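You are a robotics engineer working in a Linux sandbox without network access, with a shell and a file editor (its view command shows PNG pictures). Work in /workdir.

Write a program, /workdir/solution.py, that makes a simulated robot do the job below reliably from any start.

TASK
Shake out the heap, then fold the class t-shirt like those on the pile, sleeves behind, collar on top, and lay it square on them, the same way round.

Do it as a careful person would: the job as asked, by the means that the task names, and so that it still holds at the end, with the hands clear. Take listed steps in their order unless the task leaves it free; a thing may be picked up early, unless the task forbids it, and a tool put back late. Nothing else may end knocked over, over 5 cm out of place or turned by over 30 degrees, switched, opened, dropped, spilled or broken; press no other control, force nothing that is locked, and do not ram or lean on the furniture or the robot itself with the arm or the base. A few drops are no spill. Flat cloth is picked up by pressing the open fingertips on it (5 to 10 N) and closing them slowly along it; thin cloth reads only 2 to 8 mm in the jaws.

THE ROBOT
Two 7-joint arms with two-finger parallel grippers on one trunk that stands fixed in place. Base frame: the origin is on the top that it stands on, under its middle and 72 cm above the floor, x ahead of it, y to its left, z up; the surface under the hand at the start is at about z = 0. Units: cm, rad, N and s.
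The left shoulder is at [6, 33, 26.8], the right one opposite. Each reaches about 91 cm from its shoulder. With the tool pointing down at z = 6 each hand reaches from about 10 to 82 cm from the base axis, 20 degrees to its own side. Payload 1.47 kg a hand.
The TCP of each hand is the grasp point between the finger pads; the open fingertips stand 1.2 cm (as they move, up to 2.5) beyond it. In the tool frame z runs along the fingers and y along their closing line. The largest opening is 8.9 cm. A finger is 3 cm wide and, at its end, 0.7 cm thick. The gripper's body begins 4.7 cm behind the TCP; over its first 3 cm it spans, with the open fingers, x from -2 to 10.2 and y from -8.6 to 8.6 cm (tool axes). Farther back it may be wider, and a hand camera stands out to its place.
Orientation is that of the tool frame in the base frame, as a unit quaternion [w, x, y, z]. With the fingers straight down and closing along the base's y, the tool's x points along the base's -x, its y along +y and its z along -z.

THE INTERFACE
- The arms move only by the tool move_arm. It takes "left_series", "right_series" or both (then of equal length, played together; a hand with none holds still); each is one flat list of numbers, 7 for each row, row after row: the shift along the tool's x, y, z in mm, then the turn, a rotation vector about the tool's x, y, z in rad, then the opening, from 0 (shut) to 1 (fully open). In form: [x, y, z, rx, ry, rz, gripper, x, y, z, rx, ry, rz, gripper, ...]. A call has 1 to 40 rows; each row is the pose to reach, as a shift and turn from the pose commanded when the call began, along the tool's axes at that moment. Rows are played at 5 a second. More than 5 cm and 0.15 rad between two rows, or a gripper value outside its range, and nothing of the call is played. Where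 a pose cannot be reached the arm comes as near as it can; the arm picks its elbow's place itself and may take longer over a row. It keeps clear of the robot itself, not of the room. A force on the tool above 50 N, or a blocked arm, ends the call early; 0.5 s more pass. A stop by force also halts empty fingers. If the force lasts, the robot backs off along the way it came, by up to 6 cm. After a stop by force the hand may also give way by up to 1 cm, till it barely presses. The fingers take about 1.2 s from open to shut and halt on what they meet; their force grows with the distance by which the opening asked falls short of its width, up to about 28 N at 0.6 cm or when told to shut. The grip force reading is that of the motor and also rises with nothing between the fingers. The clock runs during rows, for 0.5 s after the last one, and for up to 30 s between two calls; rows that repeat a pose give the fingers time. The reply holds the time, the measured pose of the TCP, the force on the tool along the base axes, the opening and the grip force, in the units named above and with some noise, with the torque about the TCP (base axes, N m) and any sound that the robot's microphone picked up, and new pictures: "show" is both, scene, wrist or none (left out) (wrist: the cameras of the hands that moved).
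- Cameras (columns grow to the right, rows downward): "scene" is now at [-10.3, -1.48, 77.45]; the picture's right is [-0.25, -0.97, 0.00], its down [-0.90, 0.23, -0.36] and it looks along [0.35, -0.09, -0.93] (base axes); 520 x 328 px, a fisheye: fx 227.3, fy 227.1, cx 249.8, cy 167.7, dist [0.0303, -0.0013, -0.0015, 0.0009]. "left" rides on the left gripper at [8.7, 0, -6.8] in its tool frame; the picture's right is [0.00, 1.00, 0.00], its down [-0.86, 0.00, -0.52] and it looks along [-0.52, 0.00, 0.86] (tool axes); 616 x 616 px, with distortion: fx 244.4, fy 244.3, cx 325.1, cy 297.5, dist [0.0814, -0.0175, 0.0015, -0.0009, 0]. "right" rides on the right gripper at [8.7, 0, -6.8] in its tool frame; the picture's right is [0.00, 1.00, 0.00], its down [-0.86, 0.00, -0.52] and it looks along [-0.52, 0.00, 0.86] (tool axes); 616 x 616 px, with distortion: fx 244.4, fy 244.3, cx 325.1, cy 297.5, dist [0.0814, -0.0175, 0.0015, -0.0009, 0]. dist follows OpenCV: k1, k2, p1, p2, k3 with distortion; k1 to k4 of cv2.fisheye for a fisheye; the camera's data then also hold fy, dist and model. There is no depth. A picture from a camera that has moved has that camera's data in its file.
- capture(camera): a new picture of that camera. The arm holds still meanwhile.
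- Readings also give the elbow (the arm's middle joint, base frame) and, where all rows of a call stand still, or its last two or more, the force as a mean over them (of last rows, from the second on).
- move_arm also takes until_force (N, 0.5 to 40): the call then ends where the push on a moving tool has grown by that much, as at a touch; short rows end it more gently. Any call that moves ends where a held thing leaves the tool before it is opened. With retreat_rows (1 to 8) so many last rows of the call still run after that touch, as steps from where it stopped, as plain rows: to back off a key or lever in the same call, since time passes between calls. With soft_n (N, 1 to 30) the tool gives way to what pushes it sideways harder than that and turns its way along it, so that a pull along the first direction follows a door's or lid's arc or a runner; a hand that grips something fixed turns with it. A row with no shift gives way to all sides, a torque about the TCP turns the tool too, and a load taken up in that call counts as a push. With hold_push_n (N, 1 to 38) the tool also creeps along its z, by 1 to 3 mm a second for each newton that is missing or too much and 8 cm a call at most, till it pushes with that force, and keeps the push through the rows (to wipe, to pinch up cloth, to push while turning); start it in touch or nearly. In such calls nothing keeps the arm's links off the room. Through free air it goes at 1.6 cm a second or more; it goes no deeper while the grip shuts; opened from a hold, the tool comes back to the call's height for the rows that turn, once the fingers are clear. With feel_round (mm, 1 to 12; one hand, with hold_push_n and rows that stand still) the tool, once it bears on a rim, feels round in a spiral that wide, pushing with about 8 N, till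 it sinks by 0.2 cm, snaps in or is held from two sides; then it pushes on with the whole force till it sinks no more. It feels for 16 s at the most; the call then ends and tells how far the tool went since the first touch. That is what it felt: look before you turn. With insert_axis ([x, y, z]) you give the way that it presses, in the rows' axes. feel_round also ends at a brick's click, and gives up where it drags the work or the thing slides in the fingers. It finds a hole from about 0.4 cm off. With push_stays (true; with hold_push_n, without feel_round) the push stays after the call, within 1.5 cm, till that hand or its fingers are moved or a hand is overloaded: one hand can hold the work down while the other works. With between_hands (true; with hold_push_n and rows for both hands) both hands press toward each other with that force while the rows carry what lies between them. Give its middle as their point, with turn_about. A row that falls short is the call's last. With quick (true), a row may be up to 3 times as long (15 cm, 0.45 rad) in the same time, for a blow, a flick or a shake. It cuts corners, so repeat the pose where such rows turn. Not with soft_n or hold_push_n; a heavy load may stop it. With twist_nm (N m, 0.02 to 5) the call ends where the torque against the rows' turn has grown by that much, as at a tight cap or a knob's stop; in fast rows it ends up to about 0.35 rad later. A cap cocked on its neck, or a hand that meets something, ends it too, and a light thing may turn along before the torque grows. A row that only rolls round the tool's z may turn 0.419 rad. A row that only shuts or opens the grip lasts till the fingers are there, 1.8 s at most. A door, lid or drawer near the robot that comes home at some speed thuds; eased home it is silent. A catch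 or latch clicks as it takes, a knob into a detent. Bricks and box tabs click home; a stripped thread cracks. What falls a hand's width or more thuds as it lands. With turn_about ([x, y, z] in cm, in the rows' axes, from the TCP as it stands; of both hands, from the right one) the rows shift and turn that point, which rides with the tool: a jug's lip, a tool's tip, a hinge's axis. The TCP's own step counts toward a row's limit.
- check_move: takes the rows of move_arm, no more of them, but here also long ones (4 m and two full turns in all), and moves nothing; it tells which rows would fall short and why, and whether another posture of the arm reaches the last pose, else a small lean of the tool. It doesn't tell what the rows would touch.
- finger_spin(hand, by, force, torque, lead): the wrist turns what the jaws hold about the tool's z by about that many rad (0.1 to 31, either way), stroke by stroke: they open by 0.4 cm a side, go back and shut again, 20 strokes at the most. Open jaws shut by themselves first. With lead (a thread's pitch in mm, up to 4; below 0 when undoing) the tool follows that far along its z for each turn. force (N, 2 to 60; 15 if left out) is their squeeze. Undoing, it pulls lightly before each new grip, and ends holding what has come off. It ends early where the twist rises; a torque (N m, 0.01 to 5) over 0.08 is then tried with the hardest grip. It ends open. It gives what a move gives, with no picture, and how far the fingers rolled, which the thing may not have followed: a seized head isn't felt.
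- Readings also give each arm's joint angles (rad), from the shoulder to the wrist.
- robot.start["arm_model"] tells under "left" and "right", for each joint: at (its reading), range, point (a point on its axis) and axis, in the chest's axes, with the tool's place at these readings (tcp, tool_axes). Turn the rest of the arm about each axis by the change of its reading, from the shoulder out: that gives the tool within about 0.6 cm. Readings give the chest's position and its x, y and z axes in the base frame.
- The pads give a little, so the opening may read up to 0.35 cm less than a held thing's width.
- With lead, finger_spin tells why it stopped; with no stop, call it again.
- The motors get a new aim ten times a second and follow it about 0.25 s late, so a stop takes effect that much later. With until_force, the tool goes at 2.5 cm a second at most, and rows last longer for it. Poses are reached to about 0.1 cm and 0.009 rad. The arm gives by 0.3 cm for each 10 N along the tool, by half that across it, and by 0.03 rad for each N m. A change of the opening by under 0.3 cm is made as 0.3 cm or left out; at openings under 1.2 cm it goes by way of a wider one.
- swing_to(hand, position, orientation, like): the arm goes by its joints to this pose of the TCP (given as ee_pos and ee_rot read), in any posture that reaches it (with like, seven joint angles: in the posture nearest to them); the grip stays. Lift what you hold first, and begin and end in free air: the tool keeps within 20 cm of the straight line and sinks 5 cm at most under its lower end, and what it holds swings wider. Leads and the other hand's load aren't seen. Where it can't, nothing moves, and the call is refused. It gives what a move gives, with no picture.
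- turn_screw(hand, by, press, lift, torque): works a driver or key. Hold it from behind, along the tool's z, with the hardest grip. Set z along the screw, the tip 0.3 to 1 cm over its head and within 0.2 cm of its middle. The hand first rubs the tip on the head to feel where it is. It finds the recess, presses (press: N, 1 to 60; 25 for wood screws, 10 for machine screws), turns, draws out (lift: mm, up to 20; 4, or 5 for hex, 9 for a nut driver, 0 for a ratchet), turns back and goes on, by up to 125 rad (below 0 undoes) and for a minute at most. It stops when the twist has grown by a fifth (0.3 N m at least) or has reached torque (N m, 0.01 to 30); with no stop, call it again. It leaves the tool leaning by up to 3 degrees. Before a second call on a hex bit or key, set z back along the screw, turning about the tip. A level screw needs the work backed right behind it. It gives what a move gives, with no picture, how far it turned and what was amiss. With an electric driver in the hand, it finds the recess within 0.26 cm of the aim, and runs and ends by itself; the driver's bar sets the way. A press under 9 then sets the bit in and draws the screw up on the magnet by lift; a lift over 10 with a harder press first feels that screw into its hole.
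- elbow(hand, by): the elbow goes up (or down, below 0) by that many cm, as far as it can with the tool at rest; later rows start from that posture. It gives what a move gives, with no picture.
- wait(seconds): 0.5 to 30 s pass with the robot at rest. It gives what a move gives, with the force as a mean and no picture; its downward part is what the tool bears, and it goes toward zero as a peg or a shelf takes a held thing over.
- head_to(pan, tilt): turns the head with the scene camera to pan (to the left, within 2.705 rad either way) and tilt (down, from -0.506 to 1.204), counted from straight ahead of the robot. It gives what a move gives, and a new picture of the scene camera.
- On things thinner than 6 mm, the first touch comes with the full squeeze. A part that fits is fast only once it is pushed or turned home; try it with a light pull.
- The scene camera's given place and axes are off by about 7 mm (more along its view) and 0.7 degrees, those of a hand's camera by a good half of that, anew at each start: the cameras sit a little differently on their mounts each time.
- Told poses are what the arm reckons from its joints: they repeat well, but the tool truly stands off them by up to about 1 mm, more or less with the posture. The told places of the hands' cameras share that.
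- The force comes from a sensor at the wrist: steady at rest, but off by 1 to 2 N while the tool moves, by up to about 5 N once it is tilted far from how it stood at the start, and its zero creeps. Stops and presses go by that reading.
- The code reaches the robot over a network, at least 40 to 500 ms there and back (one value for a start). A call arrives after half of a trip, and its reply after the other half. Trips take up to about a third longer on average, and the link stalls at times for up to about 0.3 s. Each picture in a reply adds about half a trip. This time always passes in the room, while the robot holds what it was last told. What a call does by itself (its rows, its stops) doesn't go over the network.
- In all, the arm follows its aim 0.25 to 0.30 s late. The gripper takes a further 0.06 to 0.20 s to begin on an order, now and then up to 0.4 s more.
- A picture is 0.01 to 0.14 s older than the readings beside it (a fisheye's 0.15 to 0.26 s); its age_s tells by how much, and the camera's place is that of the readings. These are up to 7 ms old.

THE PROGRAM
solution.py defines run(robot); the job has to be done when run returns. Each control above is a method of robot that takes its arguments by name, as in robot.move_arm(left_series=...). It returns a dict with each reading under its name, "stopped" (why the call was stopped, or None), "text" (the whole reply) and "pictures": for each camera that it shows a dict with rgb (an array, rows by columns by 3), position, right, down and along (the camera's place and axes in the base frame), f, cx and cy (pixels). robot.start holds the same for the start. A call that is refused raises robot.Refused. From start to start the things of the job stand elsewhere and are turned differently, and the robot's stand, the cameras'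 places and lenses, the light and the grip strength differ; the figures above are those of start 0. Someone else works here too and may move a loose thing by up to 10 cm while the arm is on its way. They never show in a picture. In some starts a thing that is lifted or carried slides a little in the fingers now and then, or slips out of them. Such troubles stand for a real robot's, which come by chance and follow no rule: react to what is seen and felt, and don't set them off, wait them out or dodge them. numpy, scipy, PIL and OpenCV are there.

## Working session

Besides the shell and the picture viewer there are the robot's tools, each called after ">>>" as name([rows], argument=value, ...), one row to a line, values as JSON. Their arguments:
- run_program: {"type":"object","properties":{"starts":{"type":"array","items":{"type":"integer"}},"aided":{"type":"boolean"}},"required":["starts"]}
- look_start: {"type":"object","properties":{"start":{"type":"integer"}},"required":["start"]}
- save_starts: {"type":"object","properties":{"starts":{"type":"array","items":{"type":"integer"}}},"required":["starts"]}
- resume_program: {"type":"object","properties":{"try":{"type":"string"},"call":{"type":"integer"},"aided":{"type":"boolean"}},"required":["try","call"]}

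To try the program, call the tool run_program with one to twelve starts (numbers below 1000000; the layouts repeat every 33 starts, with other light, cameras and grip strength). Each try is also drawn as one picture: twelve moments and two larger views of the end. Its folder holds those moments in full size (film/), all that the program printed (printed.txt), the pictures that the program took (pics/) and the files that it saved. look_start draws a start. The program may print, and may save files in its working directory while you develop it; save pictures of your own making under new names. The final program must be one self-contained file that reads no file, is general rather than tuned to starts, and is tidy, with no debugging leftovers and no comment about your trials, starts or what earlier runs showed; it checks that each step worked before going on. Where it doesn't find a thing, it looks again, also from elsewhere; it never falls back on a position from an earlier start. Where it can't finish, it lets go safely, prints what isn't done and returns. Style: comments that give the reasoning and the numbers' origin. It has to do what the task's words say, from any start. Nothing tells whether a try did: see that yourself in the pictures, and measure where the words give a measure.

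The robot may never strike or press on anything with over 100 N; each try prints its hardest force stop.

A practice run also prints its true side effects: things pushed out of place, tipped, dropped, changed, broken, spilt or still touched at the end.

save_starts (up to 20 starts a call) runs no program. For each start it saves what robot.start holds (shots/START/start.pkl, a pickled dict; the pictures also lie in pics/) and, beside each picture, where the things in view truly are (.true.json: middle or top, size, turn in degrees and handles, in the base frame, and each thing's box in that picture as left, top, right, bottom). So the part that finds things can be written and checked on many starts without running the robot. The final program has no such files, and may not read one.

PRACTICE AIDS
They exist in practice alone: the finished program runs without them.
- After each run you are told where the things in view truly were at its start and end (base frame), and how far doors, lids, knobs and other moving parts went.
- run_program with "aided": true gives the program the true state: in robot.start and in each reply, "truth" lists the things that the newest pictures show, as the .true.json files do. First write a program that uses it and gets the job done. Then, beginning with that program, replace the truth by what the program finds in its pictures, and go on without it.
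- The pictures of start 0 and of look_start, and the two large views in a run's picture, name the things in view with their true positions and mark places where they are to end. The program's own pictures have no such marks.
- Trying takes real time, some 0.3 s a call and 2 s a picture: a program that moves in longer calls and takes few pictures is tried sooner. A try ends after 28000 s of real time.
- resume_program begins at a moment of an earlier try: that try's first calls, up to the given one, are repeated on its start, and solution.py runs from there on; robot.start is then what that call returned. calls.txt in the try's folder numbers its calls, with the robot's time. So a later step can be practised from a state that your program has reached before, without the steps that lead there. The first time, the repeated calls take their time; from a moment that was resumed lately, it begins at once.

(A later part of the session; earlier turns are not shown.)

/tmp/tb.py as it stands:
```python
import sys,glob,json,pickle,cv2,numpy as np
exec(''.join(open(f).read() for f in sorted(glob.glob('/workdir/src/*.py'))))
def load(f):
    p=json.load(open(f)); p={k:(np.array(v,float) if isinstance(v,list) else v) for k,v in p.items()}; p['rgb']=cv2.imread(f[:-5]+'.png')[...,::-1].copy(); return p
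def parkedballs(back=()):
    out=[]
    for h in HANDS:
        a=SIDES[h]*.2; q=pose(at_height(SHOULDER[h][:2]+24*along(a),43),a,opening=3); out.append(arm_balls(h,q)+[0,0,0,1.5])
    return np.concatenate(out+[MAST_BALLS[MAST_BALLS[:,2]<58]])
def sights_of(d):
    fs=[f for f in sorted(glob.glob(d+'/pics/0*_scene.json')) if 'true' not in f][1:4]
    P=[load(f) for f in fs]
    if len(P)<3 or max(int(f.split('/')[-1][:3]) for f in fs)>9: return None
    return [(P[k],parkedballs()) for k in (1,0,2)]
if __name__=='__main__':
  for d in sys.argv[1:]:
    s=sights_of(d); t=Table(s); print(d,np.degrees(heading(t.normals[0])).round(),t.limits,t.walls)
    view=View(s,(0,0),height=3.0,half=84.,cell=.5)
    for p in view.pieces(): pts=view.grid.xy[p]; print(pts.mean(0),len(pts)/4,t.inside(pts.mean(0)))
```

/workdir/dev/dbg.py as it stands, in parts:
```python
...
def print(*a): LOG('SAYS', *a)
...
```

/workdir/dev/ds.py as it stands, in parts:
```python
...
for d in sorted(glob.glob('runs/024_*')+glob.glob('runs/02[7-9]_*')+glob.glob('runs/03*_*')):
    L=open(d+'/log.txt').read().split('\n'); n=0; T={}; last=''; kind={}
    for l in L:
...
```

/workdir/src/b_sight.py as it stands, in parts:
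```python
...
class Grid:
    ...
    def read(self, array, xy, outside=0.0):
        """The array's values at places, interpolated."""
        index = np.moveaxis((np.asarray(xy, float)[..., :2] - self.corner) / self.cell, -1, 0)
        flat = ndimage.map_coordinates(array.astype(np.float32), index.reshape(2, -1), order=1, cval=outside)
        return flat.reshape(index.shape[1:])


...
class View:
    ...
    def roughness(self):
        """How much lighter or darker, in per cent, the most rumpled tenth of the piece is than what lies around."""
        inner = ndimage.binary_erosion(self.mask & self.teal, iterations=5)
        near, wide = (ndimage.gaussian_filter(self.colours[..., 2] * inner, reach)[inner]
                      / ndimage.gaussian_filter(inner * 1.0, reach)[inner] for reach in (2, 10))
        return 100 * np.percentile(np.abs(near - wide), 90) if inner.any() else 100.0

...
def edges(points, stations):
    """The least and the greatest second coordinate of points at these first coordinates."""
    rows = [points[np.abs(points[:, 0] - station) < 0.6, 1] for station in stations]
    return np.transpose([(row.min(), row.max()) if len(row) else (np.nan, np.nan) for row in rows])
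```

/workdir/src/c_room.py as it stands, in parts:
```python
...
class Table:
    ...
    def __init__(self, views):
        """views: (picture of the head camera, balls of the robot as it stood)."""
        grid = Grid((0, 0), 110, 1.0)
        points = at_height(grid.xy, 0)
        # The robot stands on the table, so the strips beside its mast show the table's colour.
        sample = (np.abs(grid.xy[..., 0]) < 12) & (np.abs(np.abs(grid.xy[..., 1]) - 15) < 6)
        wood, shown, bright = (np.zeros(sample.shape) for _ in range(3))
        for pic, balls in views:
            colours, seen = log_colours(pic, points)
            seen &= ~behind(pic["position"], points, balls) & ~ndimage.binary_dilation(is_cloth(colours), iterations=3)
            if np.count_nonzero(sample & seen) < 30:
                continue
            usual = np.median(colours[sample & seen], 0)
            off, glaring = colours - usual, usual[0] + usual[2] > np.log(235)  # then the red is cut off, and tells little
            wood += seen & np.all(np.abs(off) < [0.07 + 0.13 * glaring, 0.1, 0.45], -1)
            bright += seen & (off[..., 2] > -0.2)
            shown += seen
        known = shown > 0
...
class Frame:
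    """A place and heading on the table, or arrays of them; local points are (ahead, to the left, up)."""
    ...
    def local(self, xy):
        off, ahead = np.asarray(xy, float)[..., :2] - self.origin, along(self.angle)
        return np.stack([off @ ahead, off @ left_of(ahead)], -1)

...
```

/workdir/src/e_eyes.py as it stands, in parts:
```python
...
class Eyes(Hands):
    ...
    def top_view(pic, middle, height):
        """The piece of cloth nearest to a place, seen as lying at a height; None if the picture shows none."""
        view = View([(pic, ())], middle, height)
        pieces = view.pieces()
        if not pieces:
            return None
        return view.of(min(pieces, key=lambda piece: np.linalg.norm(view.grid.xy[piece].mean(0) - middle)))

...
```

```bash
cd /workdir; cat > /tmp/op.py <<'E'
import sys,re,os; sys.path.insert(0,'/tmp')
from tb import *
for d in sorted(glob.glob('runs/027_*')+glob.glob('runs/029_*')):
    L=open(d+'/log.txt').read(); n=L.count('ONPILE')
    if not n: continue
    p=[eval(x) for x in re.findall(r'^pile (\S+) (\S+) (\S+)',L,re.M)[-1]]; fr=Frame(p[0],np.radians(p[1])); H=p[2][2]
    fs=[f for f in sorted(glob.glob(d+'/pics/*.json'),key=lambda f:int(os.path.basename(f).split('_')[0])) if 'true' not in f and 'scene' not in f][-n:]
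    for f,e in zip(fs,re.findall(r'END corners (\S+) own (\S+) neck (\S+)',L)):
        pic=load(f); level=H+1.6; v=Eyes.top_view(pic,fr.origin,level); eye=fr.local(pic['position']); loc=fr.local(v.points)
        loc=eye+(loc-eye)*(1+.06*loc[:,:1]/(pic['position'][2]-level))
        T=np.r_[np.reshape(eval(e[0]),(-1,2)),np.reshape(eval(e[1]),(-1,2)),[eval(e[2])]]
        lo,hi=np.percentile(loc,[.5,99.5],axis=0)
        bk,ft=edges(loc[:,::-1],np.linspace(-3,3,7)+(lo[1]+hi[1])/2)
        print(d[5:],'max',np.r_[loc.max(0),-loc.min(0)].round(1),'pct',np.r_[hi,-lo].round(1),'T',np.r_[T.max(0),-T.min(0)].round(1),'LW',np.ptp(loc,axis=0).round(1),(hi-lo).round(1),np.ptp(T,axis=0).round(1),'fill %.2f'%(len(loc)/16/np.prod(hi-lo)),'neck %.1f/%.1f'%(ft.min(),T[-1,0]),'r%.0f'%v.roughness())
E
python3 /tmp/op.py
```

```text
027_start100 max [10.5 10.8 13.1 12.7] pct [ 9.7 10.2 12.8 12. ] T [10.2 10.9 11.9 10.3] LW [23.6 23.4] [22.5 22.2] [22.1 21.2] fill 0.94 neck 9.2/10.2 r7
027_start100 max [10.9 11.2 12.1 11.9] pct [10.3 10.6 11.7 11.5] T [11.6 10.8 10.5  9.3] LW [23.  23.1] [21.9 22.1] [22.1 20.1] fill 0.95 neck 9.8/11.6 r6
027_start104 max [11.6 11.4 11.3 10.5] pct [10.9 10.7 11.   9.7] T [ 7.9  9.9 11.8 10.7] LW [22.9 21.9] [22.  20.4] [19.7 20.6] fill 0.90 neck 10.5/7.9 r7
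027_start104 max [11.6 10.5 10.8 10.9] pct [11.   9.9 10.5 10.2] T [ 8.7  9.4 11.2 10. ] LW [22.4 21.4] [21.5 20.1] [19.9 19.4] fill 0.91 neck 10.5/8.7 r6
027_start105 max [10.9 10.8 12.6 10.1] pct [10.  10.5 12.1  9.5] T [ 9.6 10.7 12.7  9.5] LW [23.5 20.9] [22.1 19.9] [22.3 20.2] fill 0.96 neck 9.3/9.6 r7
027_start105 max [12.5 10.2 11.6 10.9] pct [11.3  9.8 11.4 10.4] T [10.8  9.9 11.1 10.2] LW [24.1 21.1] [22.7 20.2] [21.9 20.1] fill 0.94 neck 10.2/10.6 r6
027_start109 max [10.2 11.6 12.3  9.2] pct [ 9.6 11.1 12.   8.8] T [ 8.  10.5 12.2  9.4] LW [22.5 20.9] [21.6 20. ] [20.2 19.9] fill 0.95 neck 9.3/8.0 r8
027_start109 max [11.5 10.9 11.3 10.1] pct [10.6 10.3 10.6  9.6] T [10.3  9.7 10.7  9.5] LW [22.7 21. ] [21.2 20. ] [21.  19.2] fill 0.94 neck 9.8/10.3 r6
027_start112 max [10.5 12.4 13.1  9.9] pct [ 9.8 11.8 12.5  9.5] T [ 8.9 10.6 12.8  9.3] LW [23.6 22.3] [22.3 21.2] [21.7 19.9] fill 0.93 neck 9.2/8.9 r6
027_start112 max [11.4 12.  11.8 10.6] pct [10.3 11.3 11.4 10.1] T [ 9.8  9.4 11.6  9.8] LW [23.2 22.5] [21.8 21.4] [21.4 19.2] fill 0.91 neck 9.9/9.8 r7
027_start114 max [10.3 11.7 12.2  9.8] pct [ 9.7 11.1 11.9  9.3] T [ 8.9 11.1 11.7  8.8] LW [22.5 21.5] [21.6 20.4] [20.6 19.9] fill 0.96 neck 9.2/8.7 r6
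027_start114 max [11.  11.2 11.2 10.5] pct [10.2 10.8 10.9 10.1] T [10.1 10.8 10.8  8.9] LW [22.2 21.6] [21.2 20.9] [20.9 19.7] fill 0.93 neck 9.4/9.7 r5
027_start120 max [10.5 12.3 12.8 10.8] pct [ 9.9 11.3 12.4 10.4] T [ 9.1 12.2 13.3 10. ] LW [23.3 23.1] [22.3 21.7] [22.4 22.2] fill 0.94 neck 9.4/9.1 r6
027_start120 max [12.  11.5 11.6 11.7] pct [11.1 11.  11.2 11.2] T [10.7 11.8 11.7 10.6] LW [23.6 23.2] [22.2 22.2] [22.4 22.4] fill 0.92 neck 10.4/10.7 r5
027_start121 max [11.  11.1 12.  11.1] pct [10.3 10.6 11.7 10.7] T [ 8.8 11.  11.7 10.2] LW [23.  22.3] [22.  21.4] [20.5 21.2] fill 0.94 neck 10.0/8.8 r7
027_start121 max [11.4 11.1 11.1 11.6] pct [10.5 10.5 10.9 11.1] T [10.2 10.7 11.2 10.5] LW [22.5 22.7] [21.4 21.6] [21.4 21.2] fill 0.95 neck 10.0/10.2 r7
029_start132 max [11.6  8.5 10.1  9.7] pct [10.8  8.3  9.7  9.4] T [10.3  9.  10.5  9.3] LW [21.7 18.2] [20.5 17.7] [20.8 18.3] fill 0.96 neck 10.2/10.3 r6
029_start133 max [12.   9.4 11.9  9.3] pct [11.1  9.1 11.4  9. ] T [10.7  9.1 11.1  8.1] LW [23.9 18.7] [22.5 18.1] [21.8 17.2] fill 0.95 neck 10.3/10.7 r5
029_start134 max [11.5  9.8 10.9 10.6] pct [10.6  9.2 10.6 10.3] T [10.6 10.2 10.3  8.3] LW [22.4 20.4] [21.2 19.5] [20.9 18.5] fill 0.93 neck 10.2/10.6 r6
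029_start134 max [12.1 10.3 10.9  9.6] pct [11.4  9.9 10.6  9.1] T [11.5 10.6 10.5  7.7] LW [23. 20.] [21.9 19.1] [22.  18.3] fill 0.93 neck 11.1/11.5 r6
029_start137 max [11.4 12.8 10.8  8.6] pct [10.7 12.4 10.3  8.3] T [11.2 13.3 10.4  8.1] LW [22.3 21.4] [21.  20.7] [21.6 21.4] fill 0.93 neck 10.8/11.2 r6
029_start137 max [12.  11.4 11.3 11. ] pct [11.3 11.  10.6 10.6] T [11.3 10.3 11.9 10.5] LW [23.3 22.4] [21.9 21.5] [23.2 20.8] fill 0.90 neck 10.9/11.3 r7
029_start139 max [11.8 10.  10.7  9.8] pct [11.1  9.6 10.4  9.1] T [11.   9.8 10.3  8. ] LW [22.6 19.8] [21.5 18.7] [21.3 17.8] fill 0.94 neck 10.5/11.0 r6
029_start143 max [13.3  9.8 11.1 11.1] pct [12.2  9.5 10.8 10.7] T [11.9  8.9 10.8 11.1] LW [24.4 20.9] [23.  20.1] [22.7 20. ] fill 0.98 neck 11.9/11.9 r6
029_start145 max [11.6  9.2 11.3  9.2] pct [11.   8.8 10.7  9. ] T [10.8  9.4 10.3  7.8] LW [22.9 18.5] [21.8 17.8] [21.1 17.2] fill 0.92 neck 10.5/10.8 r6
029_start150 max [11.3 10.4 12.6 10.1] pct [10.8 10.  12.3  9.5] T [11.1  7.8 11.8  7.8] LW [23.9 20.5] [23.  19.5] [22.9 15.6] fill 0.91 neck 8.3/6.8 r8
029_start154 max [10.5 10.1 10.5  9.4] pct [10.   9.6 10.2  9. ] T [9.6 9.5 9.8 8.6] LW [21.  19.5] [20.1 18.6] [19.4 18.1] fill 0.90 neck 9.4/9.6 r6
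029_start162 max [ 9.9 10.3 11.2 11. ] pct [ 9.3  9.9 10.7 10.5] T [ 8.3 11.  10.6 11.3] LW [21.2 21.3] [20.  20.5] [18.9 22.3] fill 0.94 neck 8.9/8.3 r8
```

```bash
cd /workdir; wc -c src/*.py; cat src/a_base.py src/b_sight.py
```

```text
  8096 src/a_base.py
  6179 src/b_sight.py
 19573 src/c_room.py
 17537 src/d_hands.py
  9073 src/e_eyes.py
 15113 src/f_open.py
  8453 src/g_lay.py
  4712 src/h_fold.py
 14273 src/i_pile.py
  3803 src/j_job.py
106812 total
import itertools

import cv2
import numpy as np
from scipy import ndimage, optimize
from scipy.spatial.transform import Rotation

UP = np.array([0.0, 0.0, 1.0])
HANDS = ("left", "right")
OTHER = {"left": "right", "right": "left"}
SIDES = {"left": 1, "right": -1}
SHOULDER = {"left": np.array([6.0, 33.0, 26.8]), "right": np.array([6.0, -33.0, 26.8])}
MAX_OPENING = 8.9
QUARTERS, EIGHTHS = np.arange(4) * np.pi / 2, np.arange(8) * np.pi / 4


def unit(v):
    v = np.asarray(v, float)
    return v / (np.linalg.norm(v, axis=-1, keepdims=True) + 1e-12)


def wrap(angle):
    return (angle + np.pi) % (2 * np.pi) - np.pi


def heading(v):
    v = np.asarray(v, float)
    return np.arctan2(v[..., 1], v[..., 0])


def along(angle):
    return np.stack([np.cos(angle), np.sin(angle)], -1)


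def left_of(v):
    v = np.asarray(v, float)
    return np.stack([-v[..., 1], v[..., 0]], -1)


def at_height(xy, z):
    xy = np.asarray(xy, float)[..., :2]
    return np.concatenate([xy, np.broadcast_to(np.asarray(z, float)[..., None], xy.shape[:-1] + (1,))], -1)


# ---------------------------------------------------------------- cameras

def project(pic, points):
    """Pixels of base-frame points, and whether the picture shows them."""
    d = np.asarray(points, float) - pic["position"]
    x, y, z = d @ pic["right"], d @ pic["down"], d @ pic["along"]
    k = pic["dist"]
    if pic["model"] == "fisheye":
        r = np.hypot(x, y) + 1e-9
        angle = np.arctan2(r, z)
        bent = angle * np.polyval([k[3], k[2], k[1], k[0], 1.0], angle ** 2)
        u, v = x / r * bent, y / r * bent
        seen = angle < 1.05  # the lens goes black a little beyond this
    else:
        a, b = x / np.maximum(z, 1e-3), y / np.maximum(z, 1e-3)
        r2 = a * a + b * b
        gain = np.polyval([k[4], k[1], k[0], 1.0], r2)
        u = a * gain + 2 * k[2] * a * b + k[3] * (r2 + 2 * a * a)
        v = b * gain + k[2] * (r2 + 2 * b * b) + 2 * k[3] * a * b
        seen = (z > 0.1) & (r2 < 3.2)  # the picture's corners; beyond, the polynomial turns back
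    px = np.stack([pic["f"] * u + pic["cx"], pic["fy"] * v + pic["cy"]], -1)
    rows, cols = pic["rgb"].shape[:2]
    seen &= (px[..., 0] > 1) & (px[..., 0] < cols - 2) & (px[..., 1] > 1) & (px[..., 1] < rows - 2)
    return px, seen


# ---------------------------------------------------------------- poses

# A pose is seven numbers: the fingertips' place (z is that of their lowest edge), the heading of the
# hand's camera side, the lean (the way the fingertips are swung out, in rad) and the opening in cm.
# A way is an array of poses.
TIP, Z, TURN, LEAN, OPENING = slice(0, 3), 2, 3, slice(4, 6), 6
FINGER = 2.7  # from the TCP to the ends of the nearly shut fingers


def pose(tip=(0.0, 0.0, 0.0), turn=0.0, lean=(0.0, 0.0), opening=0.0):
    parts = [np.asarray(tip, float), np.asarray(turn, float)[..., None],
             np.asarray(lean, float), np.asarray(opening, float)[..., None]]
    shape = np.broadcast_shapes(*(part.shape[:-1] for part in parts))
    return np.concatenate([np.broadcast_to(part, shape + part.shape[-1:]) for part in parts], -1)


def changed(q, **parts):
    return pose(**{"tip": q[..., TIP], "turn": q[..., TURN], "lean": q[..., LEAN], "opening": q[..., OPENING], **parts})


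def resampled(way, times):
    """The way's poses at fractional row numbers."""
    return np.stack([np.interp(times, np.arange(len(way)), column) for column in np.transpose(way)], -1)


def finer(way, parts):
    return resampled(way, np.arange((len(way) - 1) * parts + 1) / parts)


def fingers(q):
    """The way the fingers point."""
    tilt = np.linalg.norm(q[..., LEAN], axis=-1)
    return at_height(unit(q[..., LEAN]) * np.sin(tilt)[..., None], -np.cos(tilt))


def tool_frame(q):
    """The TCP and the tool's axes; a leaning finger, 3 by 0.7 cm at its end, stands on an edge."""
    x = at_height(along(q[..., TURN]), 0)
    upright = np.stack([x, np.cross(x, UP), np.broadcast_to(-UP, x.shape)], -1)
    tilt = Rotation.from_rotvec(at_height(-left_of(q[..., LEAN]), 0).reshape(-1, 3)).as_matrix()
    axes = tilt.reshape(upright.shape) @ upright
    edge = np.abs(axes[..., 2, :2]) @ [[1.5], [0.7]]
    return q[..., TIP] - FINGER * axes[..., 2] + UP * edge, axes


def flange(q):
    """Where the hand's axis meets the arm, 24.7 cm behind the TCP in the arm model."""
    return q[..., TIP] - (FINGER + 24.7) * fingers(q)


def bearing(hand, p):
    """The heading from a shoulder; an arm gets behind the robot on the mast's side, so it counts on round that way."""
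    return wrap(heading(np.asarray(p, float)[..., :2] - SHOULDER[hand][:2]) + SIDES[hand]) - SIDES[hand]


def roll(hand, q):
    """The last joint's angle: it reads zero with the camera facing away from the shoulder."""
    return q[..., TURN] - bearing(hand, flange(q))


def facing(hand, way):
    """The way with whole turns added to its headings, so that the last joint stays in mid-range."""
    rolls = roll(hand, way)
    middle = (rolls.max(-1, keepdims=True) + rolls.min(-1, keepdims=True)) / 2
    return changed(way, turn=way[..., TURN] + wrap(middle) - middle)


class Arms:
    """Moves the hands through poses given in the base frame."""

    def __init__(self, robot):
        self.robot, self.now = robot, robot.start
        self.asked = {h: self.now[h + "_grip_width"] for h in HANDS}

    def call(self, name, **arguments):
        self.now = getattr(self.robot, name)(**arguments)
        return self.now

    def width(self, hand):
        return self.now[hand + "_grip_width"]

    def measured(self, hand):
        w, x, y, z = self.now[hand + "_ee_rot"]
        return np.array(self.now[hand + "_ee_pos"], float), Rotation.from_quat([x, y, z, w]).as_matrix()

    def where(self, hand):
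        p, axes = self.measured(hand)
        lean = unit(axes[:2, 2]) * np.arccos(np.clip(-axes[2, 2], -1, 1))
        upright = Rotation.from_rotvec(at_height(left_of(lean), 0)).as_matrix() @ axes
        q = pose(p, heading(upright[:, 0]), lean, self.asked[hand])
        q[TIP] += p - tool_frame(q)[0]
        # The last joint tells which of the headings a full turn apart the wrist is really at.
        q[TURN] += 2 * np.pi * np.round((self.now[hand + "_joint angles"][6] * SIDES[hand] - roll(hand, q)) / (2 * np.pi))
        return q

    def series(self, rows):
        """Rows of poses as move_arm takes them."""
        series = {}
        for hand, way in rows.items():
            (p, axes), (places, turned) = self.measured(hand), tool_frame(way)
            numbers = np.c_[10 * (places - p) @ axes, Rotation.from_matrix(axes.T @ turned).as_rotvec(),
                            np.clip(way[:, OPENING] / MAX_OPENING, 0, 1)]
            series[hand + "_series"] = numbers.round(4).ravel().tolist()
        return series

    def play(self, rows, **options):
        """Sends rows as they are; False where the robot stopped."""
        rows = {h: np.array(way) for h, way in rows.items()}
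        for first in range(0, max(map(len, rows.values())), 40):
            part = {h: way[first:first + 40] for h, way in rows.items()}
            self.asked.update({h: way[-1, OPENING] for h, way in part.items()})
            if self.call("move_arm", **self.series(part), **options)["stopped"]:
                return False
        return True

    def go(self, ways, step=4.3, **options):
        """Plays the hands' ways together, at most step cm a row and within move_arm's limits."""
        ways = {h: np.vstack([self.where(h), way]) for h, way in ways.items()}
        legs = np.diff(list(ways.values()), axis=1)
        turns = np.linalg.norm(legs[..., TURN:OPENING], axis=-1) / (0.4 if options.get("quick") else 0.135)
        counts = np.ceil(np.maximum(np.linalg.norm(legs[..., TIP], axis=-1) / step, turns).max(0) + 1e-6)
        times = np.concatenate([leg + np.arange(1, count + 1) / count for leg, count in enumerate(counts)])
        return self.play({h: resampled(way, times) for h, way in ways.items()}, **options)

    def picture(self, camera):
        return self.robot.capture(camera=camera)["pictures"][camera]


# ---------------------------------------------------------------- seeing from above

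class Grid:
    """Square cells on the table's plane; arrays over it are indexed [x, y]."""

    def __init__(self, middle, half, cell):
        self.cell, self.corner = cell, np.asarray(middle, float)[:2] - half
        steps = np.arange(0, 2 * half, cell)
        self.xy = self.corner + np.stack(np.meshgrid(steps, steps, indexing="ij"), -1)

    def read(self, array, xy, outside=0.0):
        """The array's values at places, interpolated."""
        index = np.moveaxis((np.asarray(xy, float)[..., :2] - self.corner) / self.cell, -1, 0)
        flat = ndimage.map_coordinates(array.astype(np.float32), index.reshape(2, -1), order=1, cval=outside)
        return flat.reshape(index.shape[1:])


def log_colours(pic, points):
    """log(R/G), log(B/G) and log(G) where the points show; the ratios hardly change with the light."""
    px, seen = project(pic, points)
    px = np.where(seen[..., None], px, 0).astype(np.float32)
    smooth = cv2.GaussianBlur(pic["rgb"].astype(np.float32), (0, 0), 0.7)
    r, g, b = np.moveaxis(np.log(cv2.remap(smooth, px[..., 0], px[..., 1], cv2.INTER_LINEAR) + 3), -1, 0)
    return np.stack([r - g, b - g, g], -1), seen


def behind(eye, points, balls):
    """Which points the balls (x, y, z, radius) hide from the eye."""
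    rays = unit(points - eye).astype(np.float32)
    hidden = np.zeros(rays.shape[:-1], bool)
    for ball in balls:
        distance = np.linalg.norm(ball[:3] - eye)
        if distance > ball[3]:
            hidden |= rays @ ((ball[:3] - eye) / distance) > np.sqrt(1 - (ball[3] / distance) ** 2)
    return hidden


class View:
    """The cloth around a place as seen from above, put together from pictures."""

    def __init__(self, sights, middle, height=0.5, half=34.0, cell=0.25, pile=None):
        """sights: (picture, balls that stand in its way), the best first."""
        self.grid = Grid(middle, half, cell)
        points = at_height(self.grid.xy, height)
        self.colours, self.seen = np.zeros(points.shape, np.float32), np.zeros(points.shape[:2], bool)
        for pic, balls in sights:
            colours, seen = log_colours(pic, points)
            seen &= ~behind(pic["position"], points, balls) & ~self.seen
            if pile:
                seen &= ~pile.hides(pic["position"], points)
            if pic["model"] != "fisheye":
                # The fingertips reach up to 25 rows below the middle of a hand camera's picture.
                seen &= project(pic, points)[0][..., 1] < pic["cy"] + 20
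            self.colours[seen] = colours[seen]
            self.seen |= seen
        self.teal = self.seen & is_cloth(self.colours)
        self.mask = self.points = self.picture = None

    def of(self, piece):
        """Makes it the view of one piece: its cells, its points and those of its print."""
        self.mask, self.points, self.picture = piece, self.grid.xy[piece], self.grid.xy[self.orange() & piece]
        return self

    def pieces(self, allowed=True):
        """The pieces of cloth larger than a palm, their prints included."""
        labels, _ = ndimage.label(ndimage.binary_opening(self.teal & allowed))
        large = [k for k, cells in enumerate(np.bincount(labels.ravel())) if k and cells * self.grid.cell ** 2 > 60]
        pieces = [(labels == k) | (self.orange() & hull(labels == k)) for k in large]
        # The print's lettering may run out at a fold; closing gaps of 1.5 cm keeps it inside.
        return [ndimage.binary_fill_holes(piece | ndimage.binary_closing(piece, iterations=round(0.8 / self.grid.cell)))
                for piece in pieces]

    def orange(self):
        """The print is much less blue than the table's wood, and redder unless the picture's red is at its top."""
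        wood = np.median(self.colours[self.seen & ~self.teal & ndimage.binary_dilation(self.teal, iterations=24)], 0)
        off = self.colours - wood
        red = (off[..., 0] > 0.1) | (self.colours[..., 0] + self.colours[..., 2] > np.log(245))
        return ndimage.binary_opening(self.seen & red & (off[..., 1] < -0.2) & (off[..., 2] > -0.65))

    def shows_print(self, least=8):
        """The print's orange covers about 20 square cm."""
        return len(self.picture) * self.grid.cell ** 2 > least

    def roughness(self):
        """How much lighter or darker, in per cent, the most rumpled tenth of the piece is than what lies around."""
        inner = ndimage.binary_erosion(self.mask & self.teal, iterations=5)
        near, wide = (ndimage.gaussian_filter(self.colours[..., 2] * inner, reach)[inner]
                      / ndimage.gaussian_filter(inner * 1.0, reach)[inner] for reach in (2, 10))
        return 100 * np.percentile(np.abs(near - wide), 90) if inner.any() else 100.0

    def area(self, mask):
        return np.count_nonzero(mask) * self.grid.cell ** 2


def hull(mask):
    filled = np.zeros(mask.shape, np.uint8)
    if mask.any():
        cv2.fillConvexPoly(filled, cv2.convexHull(cv2.findNonZero(mask.astype(np.uint8))), 1)
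    return filled > 0


def corner(points, outward):
    """The cloth's last point in a direction, and the way out through it."""
    depth = points @ unit(outward)
    ends = points[depth > depth.max() - 0.4]
    tip = ends[np.linalg.norm(ends - points[np.argmax(depth)], axis=1) < 4].mean(0)
    return tip, unit(tip - points[np.linalg.norm(points - tip, axis=1) < 4].mean(0))


def farthest(points, place):
    return corner(points, points[np.argmax(np.linalg.norm(points - place[:2], axis=1))] - place[:2])


def box(points):
    """Middle, heading of the long side, length and width of the least rectangle round points."""
    middle, sides, degrees = cv2.minAreaRect(points.astype(np.float32))
    return np.array(middle), np.radians(degrees + 90 * (sides[1] > sides[0])), max(sides), min(sides)


def edges(points, stations):
    """The least and the greatest second coordinate of points at these first coordinates."""
    rows = [points[np.abs(points[:, 0] - station) < 0.6, 1] for station in stations]
    return np.transpose([(row.min(), row.max()) if len(row) else (np.nan, np.nan) for row in rows])
```

```bash
cd /workdir; cat src/c_room.py
```

```text
# ---------------------------------------------------------------- the robot's bulk

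# From the arm model: shoulder to elbow, elbow to wrist, and the wrist's offset from the hand's axis.
UPPER_ARM, FOREARM, WRIST_OFFSET = 29.8, 35.1, 7.6
# Balls (tool axes, radius) that cover the fingers, the gripper's body, the camera and the flange.
HAND_BALLS = np.array([[0, 0, -1, 2.6], [0, 4.6, -7.5, 3.4], [0, -4.6, -7.5, 3.4], [7.5, 0, -7.5, 3.6], [0, 3, -13, 4.2],
                       [0, -3, -13, 4.2], [5, 0, -12, 3.4], [0, 0, -19, 5.0], [0, 0, -24.7, 5.2]])
# The head stands on a post, a bar along x some 10 cm up, and a thin mast that leans back.
MAST_LINE = np.poly1d([-0.22, 1.5])  # its x at a height
MAST_BALLS = np.array([[0, 0, 3, 4.8]] + [[x, 0, 9.5, 3.3] for x in (-8.5, -4, 0, 4.6)]
                      + [[MAST_LINE(z), 0, z, 2.4] for z in range(14, 72, 4)] + [[-16, 0, 79, 9]])
POST_RADIUS, PEDESTAL_RADIUS = 4.3, 6.5
# An elbow that is swivelled by this angle takes the arm's balls, from the wrist on, so far to the side.
SWIVEL, LAID_BACK = 0.9, np.array([6, 9.5, 13, 17, 21, 14])
# Parts of an arm's balls: the hand, all that swings about, the part round the shoulder, the pedestal.
ON_HAND, SWINGING, ON_BASE, ON_PEDESTAL = slice(0, 9), slice(0, 15), slice(15, None), slice(-3, None)


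def wrist(hand, q):
    """The wrist's middle: it lies beside the hand's axis, toward the shoulder."""
    end, down = flange(q), fingers(q)
    outward = at_height(along(bearing(hand, end)), 0)
    return end - WRIST_OFFSET * unit(outward - down * np.sum(outward * down, -1, keepdims=True))


def elbow_up(hand, place):
    """The upper arm's slope and the elbow's inner angle, with the elbow up and the wrist at a place."""
    off = place - SHOULDER[hand]
    span = np.linalg.norm(off, axis=-1) + 1e-9
    bend = np.arccos(np.clip((UPPER_ARM ** 2 + span ** 2 - FOREARM ** 2) / (2 * UPPER_ARM * span), -1, 1))
    inner = np.arccos(np.clip((UPPER_ARM ** 2 + FOREARM ** 2 - span ** 2) / (2 * UPPER_ARM * FOREARM), -1, 1))
    return np.arcsin(off[..., 2] / span) + bend, inner


def posture(hand, q, swivel=0.0):
    """Both sets of joint angles for a pose, roughly, and the elbow's height; the constants are the links' cranks.

    swivel turns the elbow about the line from shoulder to wrist: above zero to the back when the arm points inward.
    """
    joint, angle = wrist(hand, q), -SIDES[hand] * bearing(hand, flange(q))  # the left arm reads as a mirrored right one
    slope, inner = elbow_up(hand, joint)
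    turned = Rotation.from_rotvec(-swivel * unit(joint - SHOULDER[hand]) * [1, -SIDES[hand], 1])
    upper, third = (turned.apply(at_height(along(angle) * np.cos(rise), np.sin(rise))) for rise in (slope, slope + 0.177))
    fourth, bend = turned.apply(at_height(left_of(along(angle)), 0)), np.pi - inner + 0.4
    pitch = np.pi / 2 - bend + slope + 0.177 - q[LEAN] @ along(bearing(hand, flange(q)))
    sets = []
    for sign in (1, -1):
        second = at_height(left_of(unit(sign * third[:2])), 0)
        sets.append([heading(sign * third), sign * np.arccos(third[2]), np.arctan2(np.cross(third, second) @ fourth, second @ fourth),
                     bend, swivel, pitch, SIDES[hand] * roll(hand, q) - 0.7 * swivel])
    return np.array(sets), SHOULDER[hand][2] + UPPER_ARM * upper[2]


def arm_balls(hand, q):
    """Balls (x, y, z, radius) over an arm with its elbow up."""
    (tcp, axes), shoulder, joint = tool_frame(q), SHOULDER[hand], wrist(hand, q)
    outward, slope = along(bearing(hand, joint)), elbow_up(hand, joint)[0]
    elbow = shoulder + UPPER_ARM * at_height(outward * np.cos(slope)[..., None], np.sin(slope))
    aside = at_height(left_of(outward), 0)
    links = [joint + (elbow - joint) * t for t in (0, 0.25, 0.5, 0.75, 1)] + [elbow + (shoulder - elbow) / 3]
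    # The shoulder's housing bulges to the sides.
    links += [shoulder + (elbow - shoulder) * t + aside * b for t, b in ((1 / 3, 5), (1 / 3, -5), (0, 3.5), (0, -3.5))]
    links += [np.broadcast_to(at_height(shoulder, z), tcp.shape) for z in (17, 9, 2)]
    radii = np.r_[HAND_BALLS[:, 3], 5.5, 5.5, 6, 6, 7, 7, [7.5] * 4, [PEDESTAL_RADIUS] * 3]
    middles = np.concatenate([tcp[..., None, :] + HAND_BALLS[:, :3] @ np.swapaxes(axes, -1, -2), np.stack(links, -2)], -2)
    return np.concatenate([middles, np.broadcast_to(radii[:, None], middles.shape[:-1] + (1,))], -1).astype(np.float32)


def gap(balls, others):
    """The least distance between two sets of balls."""
    a, b = balls[..., :3], np.swapaxes(others[..., :3], -1, -2).astype(np.float32)
    squares = np.sum(a * a, -1, keepdims=True) + np.sum(b * b, -2, keepdims=True) - 2 * (a @ b)
    return ((np.sqrt(np.abs(squares)) - others[..., None, :, 3].astype(np.float32)).min(-1) - balls[..., 3]).min(-1)


def past_mast(hand, q, balls, shifts=0.0):
    """The gap between the mast and an arm, which keeps 3.8 cm more to its sides than its balls tell."""
    back = -SIDES[hand] * left_of(along(bearing(hand, flange(q))))[..., None, :] @ np.eye(2, 4)
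    arm = balls[..., ON_HAND.stop:SWINGING.stop, :]
    sides = [arm + np.reshape(shifts + bulge, (-1, 1)) * back for bulge in (3.8, -3.8)]
    return gap(np.concatenate(sides, -2).astype(np.float32), MAST_BALLS)


def reaching(hand, q):
    """The poses with the fingers swung outward where the upright hand would not get that far."""
    lack = np.linalg.norm(wrist(hand, q) - SHOULDER[hand], axis=-1) - (UPPER_ARM + FOREARM - 6)
    tilt = np.clip(lack / 20, 0, np.interp(q[..., Z], [1, 10], [0.25, 0.7]))  # 1 rad gains about 20 cm
    return changed(q, lean=q[..., LEAN] + tilt[..., None] * along(bearing(hand, q)))


# ---------------------------------------------------------------- the table

def is_cloth(colours):
    """The shirts are teal, with far less red than green; wood, robot and print have more."""
    return colours[..., 0] < -0.25


class Table:
    """The table's top as a rectangle, and which of its sides have something higher beside them."""

    OVERHANG = 3.0  # a counter's slab may stand out over the table by about 2 cm

    def __init__(self, views):
        """views: (picture of the head camera, balls of the robot as it stood)."""
        grid = Grid((0, 0), 110, 1.0)
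        points = at_height(grid.xy, 0)
        # The robot stands on the table, so the strips beside its mast show the table's colour.
        sample = (np.abs(grid.xy[..., 0]) < 12) & (np.abs(np.abs(grid.xy[..., 1]) - 15) < 6)
        wood, shown, bright = (np.zeros(sample.shape) for _ in range(3))
        for pic, balls in views:
            colours, seen = log_colours(pic, points)
            seen &= ~behind(pic["position"], points, balls) & ~ndimage.binary_dilation(is_cloth(colours), iterations=3)
            if np.count_nonzero(sample & seen) < 30:
                continue
            usual = np.median(colours[sample & seen], 0)
            off, glaring = colours - usual, usual[0] + usual[2] > np.log(235)  # then the red is cut off, and tells little
            wood += seen & np.all(np.abs(off) < [0.07 + 0.13 * glaring, 0.1, 0.45], -1)
            bright += seen & (off[..., 2] > -0.2)
            shown += seen
        known = shown > 0
        labels, _ = ndimage.label(ndimage.binary_opening(wood > 0.4 * shown, np.ones((3, 3))))
        places, is_top = grid.xy[known], (np.isin(labels, labels[sample]) & (labels > 0))[known]
        angle = max(np.arange(0, np.pi / 2, 0.05), key=lambda a: self.fit(places[::5], is_top[::5], a)[0])
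        angle = max(angle + np.arange(-0.04, 0.045, 0.008), key=lambda a: self.fit(places, is_top, a)[0])
        self.normals = along(angle + np.arange(4) * np.pi / 2)
        self.limits = self.fit(places, is_top, angle)[1]
        self.walls = []
        beyond = places @ self.normals.T - self.limits
        for side in range(4):
            abreast, out = np.delete(beyond, side, 1).max(1) < -3, beyond[:, side]
            # Floor and cupboard fronts are dark. A higher top is bright, and from the head it
            # appears some 15 cm farther out than it stands.
            band = abreast & (out > 12) & (out < 30)
            if band.any() and np.mean(bright[known][band] > 0) > 0.7:
                self.walls.append(side)
                # Only a narrow dark gap parts it from the table, and its colour may be much the same.
                for back in np.arange(-10, 0, 0.5):
                    strip = abreast & (np.abs(out - back) < 0.5)
                    if np.count_nonzero(strip) > 15 and is_top[strip].mean() < 0.55:
                        self.limits[side] += back
                        break

    @staticmethod
    def fit(places, is_top, angle):
        """The sides, one after the other, go where they take in most table and least else."""
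        out = places @ along(angle + np.arange(4) * np.pi / 2).T
        votes, limits = np.where(is_top, 1.0, -1.0), np.full(4, 28.0)
        for side in list(range(4)) * 2:
            inside = np.all(np.delete(out - limits, side, 1) < 0, 1)
            sums = np.cumsum(np.histogram(out[inside, side], np.arange(0, 150, 0.5), weights=votes[inside])[0])
            limits[side] = 0.5 * (np.argmax(sums) + 1)
        return votes[np.all(out < limits, 1)].sum(), limits

    def inside(self, xy):
        """Distance to the nearest edge, below zero off the table."""
        return (self.limits - np.asarray(xy)[..., :2] @ self.normals.T).min(-1)

    def onto(self, xy):
        """The nearest place where the fingertips still stand on the table."""
        return xy - np.maximum(xy @ self.normals.T - self.limits + 2, 0) @ self.normals

    def from_walls(self, xy):
        distances = self.limits - self.OVERHANG - np.asarray(xy)[..., :2] @ self.normals.T
        return distances[..., self.walls].min(-1, initial=99.0)


# ---------------------------------------------------------------- finding room

class Frame:
    """A place and heading on the table, or arrays of them; local points are (ahead, to the left, up)."""

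    def __init__(self, origin, angle):
        self.origin, self.angle = np.asarray(origin, float)[..., :2], np.asarray(angle, float)

    def __getitem__(self, which):
        return Frame(self.origin[which], self.angle[which])

    def place(self, local):
        local = np.asarray(local, float)
        spread = (...,) + (None,) * (local.ndim - 1) + (slice(None),)
        ahead = along(self.angle)[spread]
        xy = self.origin[spread] + ahead * local[..., :1] + left_of(ahead) * local[..., 1:2]
        return xy if local.shape[-1] == 2 else at_height(xy, local[..., 2])

    def local(self, xy):
        off, ahead = np.asarray(xy, float)[..., :2] - self.origin, along(self.angle)
        return np.stack([off @ ahead, off @ left_of(ahead)], -1)

    def ways(self, local):
        """The hands' local ways in the base frame."""
        turned = Frame(0 * self.origin, self.angle)
        return {h: facing(h, pose(self.place(way[:, TIP]), way[:, TURN] + self.angle[..., None],
                                  turned.place(way[:, LEAN]), way[:, OPENING])) for h, way in local.items()}


class Pile:
    """The top of the pile; its frame lies in the middle and heads toward the collar."""

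    def __init__(self, frame, length, width, height):
        self.frame, self.length, self.width, self.height = frame, length, width, height

    def outside(self, xy):
        """Distance from the pile's outline, below zero over the pile."""
        off = np.abs(self.frame.local(xy)) - [self.length / 2, self.width / 2]
        return np.linalg.norm(np.maximum(off, 0), axis=-1) + np.minimum(off.max(-1), 0)

    def hides(self, eye, points):
        """Which points lie under or behind the pile, seen from the eye; its lower shirts may stand out 1 cm."""
        rays = (eye - points) / (eye[2] - points[..., 2:])
        return np.any([self.outside(points + rays * np.maximum(z - points[..., 2:], 0)) < 1.2
                       for z in np.linspace(0, self.height, 4)], 0)


class Room:
    """Margins in cm: above zero, a hand or a piece of cloth has room where it is to go."""

    def __init__(self, table):
        self.table, self.pile = table, None

    def for_arm(self, hand, q, balls, folded):
        radius, bottom = balls[..., 3], balls[..., 2] - balls[..., 3]
        # Over a wall the edge is free from 22 cm up; farther in, things may stand up to 42 cm.
        wall = self.table.from_walls(balls) - radius + np.interp(bottom, [20, 24, 34, 40, 44], [0, 10, 15, 16, 60])
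        below = bottom
        if self.pile:
            beside, above = np.maximum(self.pile.outside(balls), 0), np.maximum(balls[..., 2] - self.pile.height, 0)
            below = np.minimum(below, np.hypot(beside, above) - radius)
        joint = wrist(hand, q)
        span, inward = np.linalg.norm(joint - SHOULDER[hand], axis=-1), -SIDES[hand] * bearing(hand, joint)
        # With the wrist behind the mast, the elbow can be laid back to get round it, which turns the last joint
        # on by 0.6 rad; it is better not to need that.
        mast = np.arctan2(SHOULDER["left"][1], MAST_LINE(joint[..., 2]) - SHOULDER[hand][0])
        laid_back = np.minimum.reduce([past_mast(hand, q, balls, LAID_BACK), 70 * (inward - mast) - 3,
                                       20 * (2.3 + SIDES[hand] * roll(hand, q)), np.minimum(-10 - flange(q)[..., 0], 1.5)])
        return [wall[..., SWINGING].min(-1), below[..., 1:ON_HAND.stop].min(-1),
                gap(balls[..., ON_HAND, :], MAST_BALLS) - 0.7, np.maximum(past_mast(hand, q, balls), laid_back),
                gap(balls[..., ON_HAND, :], balls[..., ON_BASE.start + 2:, :]) + 1,
                np.minimum(UPPER_ARM + FOREARM - 2.5 - span, span - folded),  # 2.5 cm short of a stretched arm
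                30 * np.minimum(3.5 - inward, 1.6 + inward),  # the first joint ends at 3.05 rad, the third helps it on
                20 * (2.85 - np.abs(roll(hand, q))),  # the last joint's range
                20 * (1.2 - np.linalg.norm(q[..., LEAN], axis=-1))]

    def for_arms(self, ways, folded=13.7):
        """The margins of each kind, along the last axis; a hand that is left out counts as parked.

        folded: how near the wrist gets to the shoulder before the arm, with its elbow up, meets itself.
        """
        balls = {h: arm_balls(h, way) for h, way in ways.items()}
        margins = [margin for h, way in ways.items() for margin in self.for_arm(h, way, balls[h], folded)]
        for h in ways:
            parked = np.array([[*SHOULDER[OTHER[h]][:2], z, r] for z, r in ((5, 7), (16, 7), (27, 11), (37, 12))])
            margins.append(gap(balls[h][..., SWINGING, :], balls.get(OTHER[h], parked)) - 1.5)  # move_arm's own distance
        return np.stack(np.broadcast_arrays(*margins), -1)

    def for_sliding(self, xy):
        """Cloth that is pushed along flat keeps on the table and off the walls, the robot's feet and the pile."""
        gaps = np.minimum.reduce([self.table.from_walls(xy) + Table.OVERHANG - 1, self.pile.outside(xy) - 0.5,
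                                  np.linalg.norm(xy, axis=-1) - POST_RADIUS]
                                 + [np.linalg.norm(xy - SHOULDER[h][:2], axis=-1) - PEDESTAL_RADIUS for h in HANDS])
        # Brushing past does no harm, but what it is pushed against crumples it.
        return 1.5 + np.minimum(np.minimum(gaps, 4 * gaps), self.table.inside(xy) + 2)

    def for_hanging(self, xy):
        """Hanging cloth also meets the bar under the mast, and it swings."""
        from_bar = np.hypot(xy[..., 0] - np.clip(xy[..., 0], -7.5, 3.5), xy[..., 1]) - 4.5
        margins = [self.table.from_walls(xy) + Table.OVERHANG - 1, self.pile.outside(xy) - 4,
                   np.minimum(from_bar, 4 * from_bar)]  # the bar is narrow, but cloth cannot pass through it
        return np.minimum.reduce(margins + [np.linalg.norm(xy - SHOULDER[h][:2], axis=-1) - 7 for h in HANDS])

    def for_laying(self, xy):
        on_table = self.table.inside(xy) + 2
        return np.minimum(self.for_hanging(xy), np.minimum(on_table, 3 * on_table) - 1)

    def for_stage(self, frames, options):
        """The best margin among options, each {hand: local way}."""
        return np.max([self.for_arms({h: reaching(h, way) for h, way in frames.ways(option).items()}).min((-1, -2))
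                       for option in options], 0)

    def best_frame(self, fit, heart, stages, middle, within, cost, enough=4.0):
        """Where a piece of work has most room at least cost; its local point heart lies near middle.

        fit gives the cloth's margin for frames; each stage is a list of options for the hands.
        """
        def rate(frames):
            penalty, margin = cost(frames), np.minimum(fit(frames), enough)
            for count, options in zip([1000] + [300] * len(stages), stages):
                keep = np.argsort(penalty - margin, kind="stable")[:count]
                frames, penalty = frames[keep], penalty[keep]
                margin = np.minimum(margin[keep], self.for_stage(frames, options))
            order = np.argsort(penalty - margin, kind="stable")
            return frames[order], margin[order]

        def spread(middles, angles, shifts, turns):
            off = np.stack(np.meshgrid(shifts, shifts, turns, indexing="ij"), -1).reshape(-1, 3)
            angles = (angles[:, None] + off[:, 2]).ravel()
            return Frame((middles[:, None] + off[:, :2]).reshape(-1, 2) - Frame((0, 0), angles).place(heart), angles)

        frames, _ = rate(spread(np.array([middle[:2]], float), np.zeros(1),
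                                np.arange(-within, within + 1, 4.0), np.arange(0, 2 * np.pi, np.pi / 12)))
        frames, margin = rate(spread(frames[:8].place(heart), frames.angle[:8], [-1.4, 0, 1.4], [-0.1, -0.05, 0, 0.05, 0.1]))
        return frames[0], float(margin[0])


def ease(ways, margins, give, enough):
    """Bends the hands' ways smoothly till they have enough room; returns them and the price of the bending.

    give: for each pose, the shift and rise (cm), the turn, and the lean toward the camera's side and
    across it (rad) that are each worth 1 cm of room.
    """
    seed = np.array(list(ways.values()))
    count, ahead = seed.shape[1], along(seed[..., TURN])
    shift, rise, turn, pitch, side = np.broadcast_to(give, (count, 5)).T[..., None]
    kinds = [pose(shift * [1, 0, 0]), pose(shift * [0, 1, 0]), pose(rise * UP), pose(turn=turn[:, 0]),
             pose(lean=pitch * ahead), pose(lean=side * left_of(ahead))]
    moves = np.array([kind * only[:, None, None] for kind in kinds if kind.any() for only in np.eye(len(ways))])
    knots = min(count, 8)
    bumps = np.exp(-(np.linspace(0, knots - 1, count)[:, None] - np.arange(knots)) ** 2)

    def bent(amounts):
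        return seed + np.einsum("mhsd,sm->hsd", moves, bumps @ amounts.reshape(knots, -1))

    def lack(plans):
        return np.maximum(enough - margins(dict(zip(ways, np.moveaxis(plans, -3, 0)))), 0)

    def slopes(amounts):
        # A pose's room depends on that pose alone, so one trial for each kind of move serves all poses.
        lacks = lack(bent(amounts) + 0.03 * np.r_[0 * moves[:1], moves])
        by_knot = np.einsum("msg,sk->sgkm", (lacks[1:] - lacks[0]) / 0.03, bumps)
        return np.vstack([by_knot.reshape(-1, len(amounts)), np.eye(len(amounts))])

    amounts = optimize.least_squares(lambda a: np.r_[lack(bent(a)).ravel(), a], np.zeros(knots * len(moves)),
                                     slopes, max_nfev=14, ftol=0.02).x
    return dict(zip(ways, bent(amounts))), float(np.sum(amounts ** 2) / knots)
```

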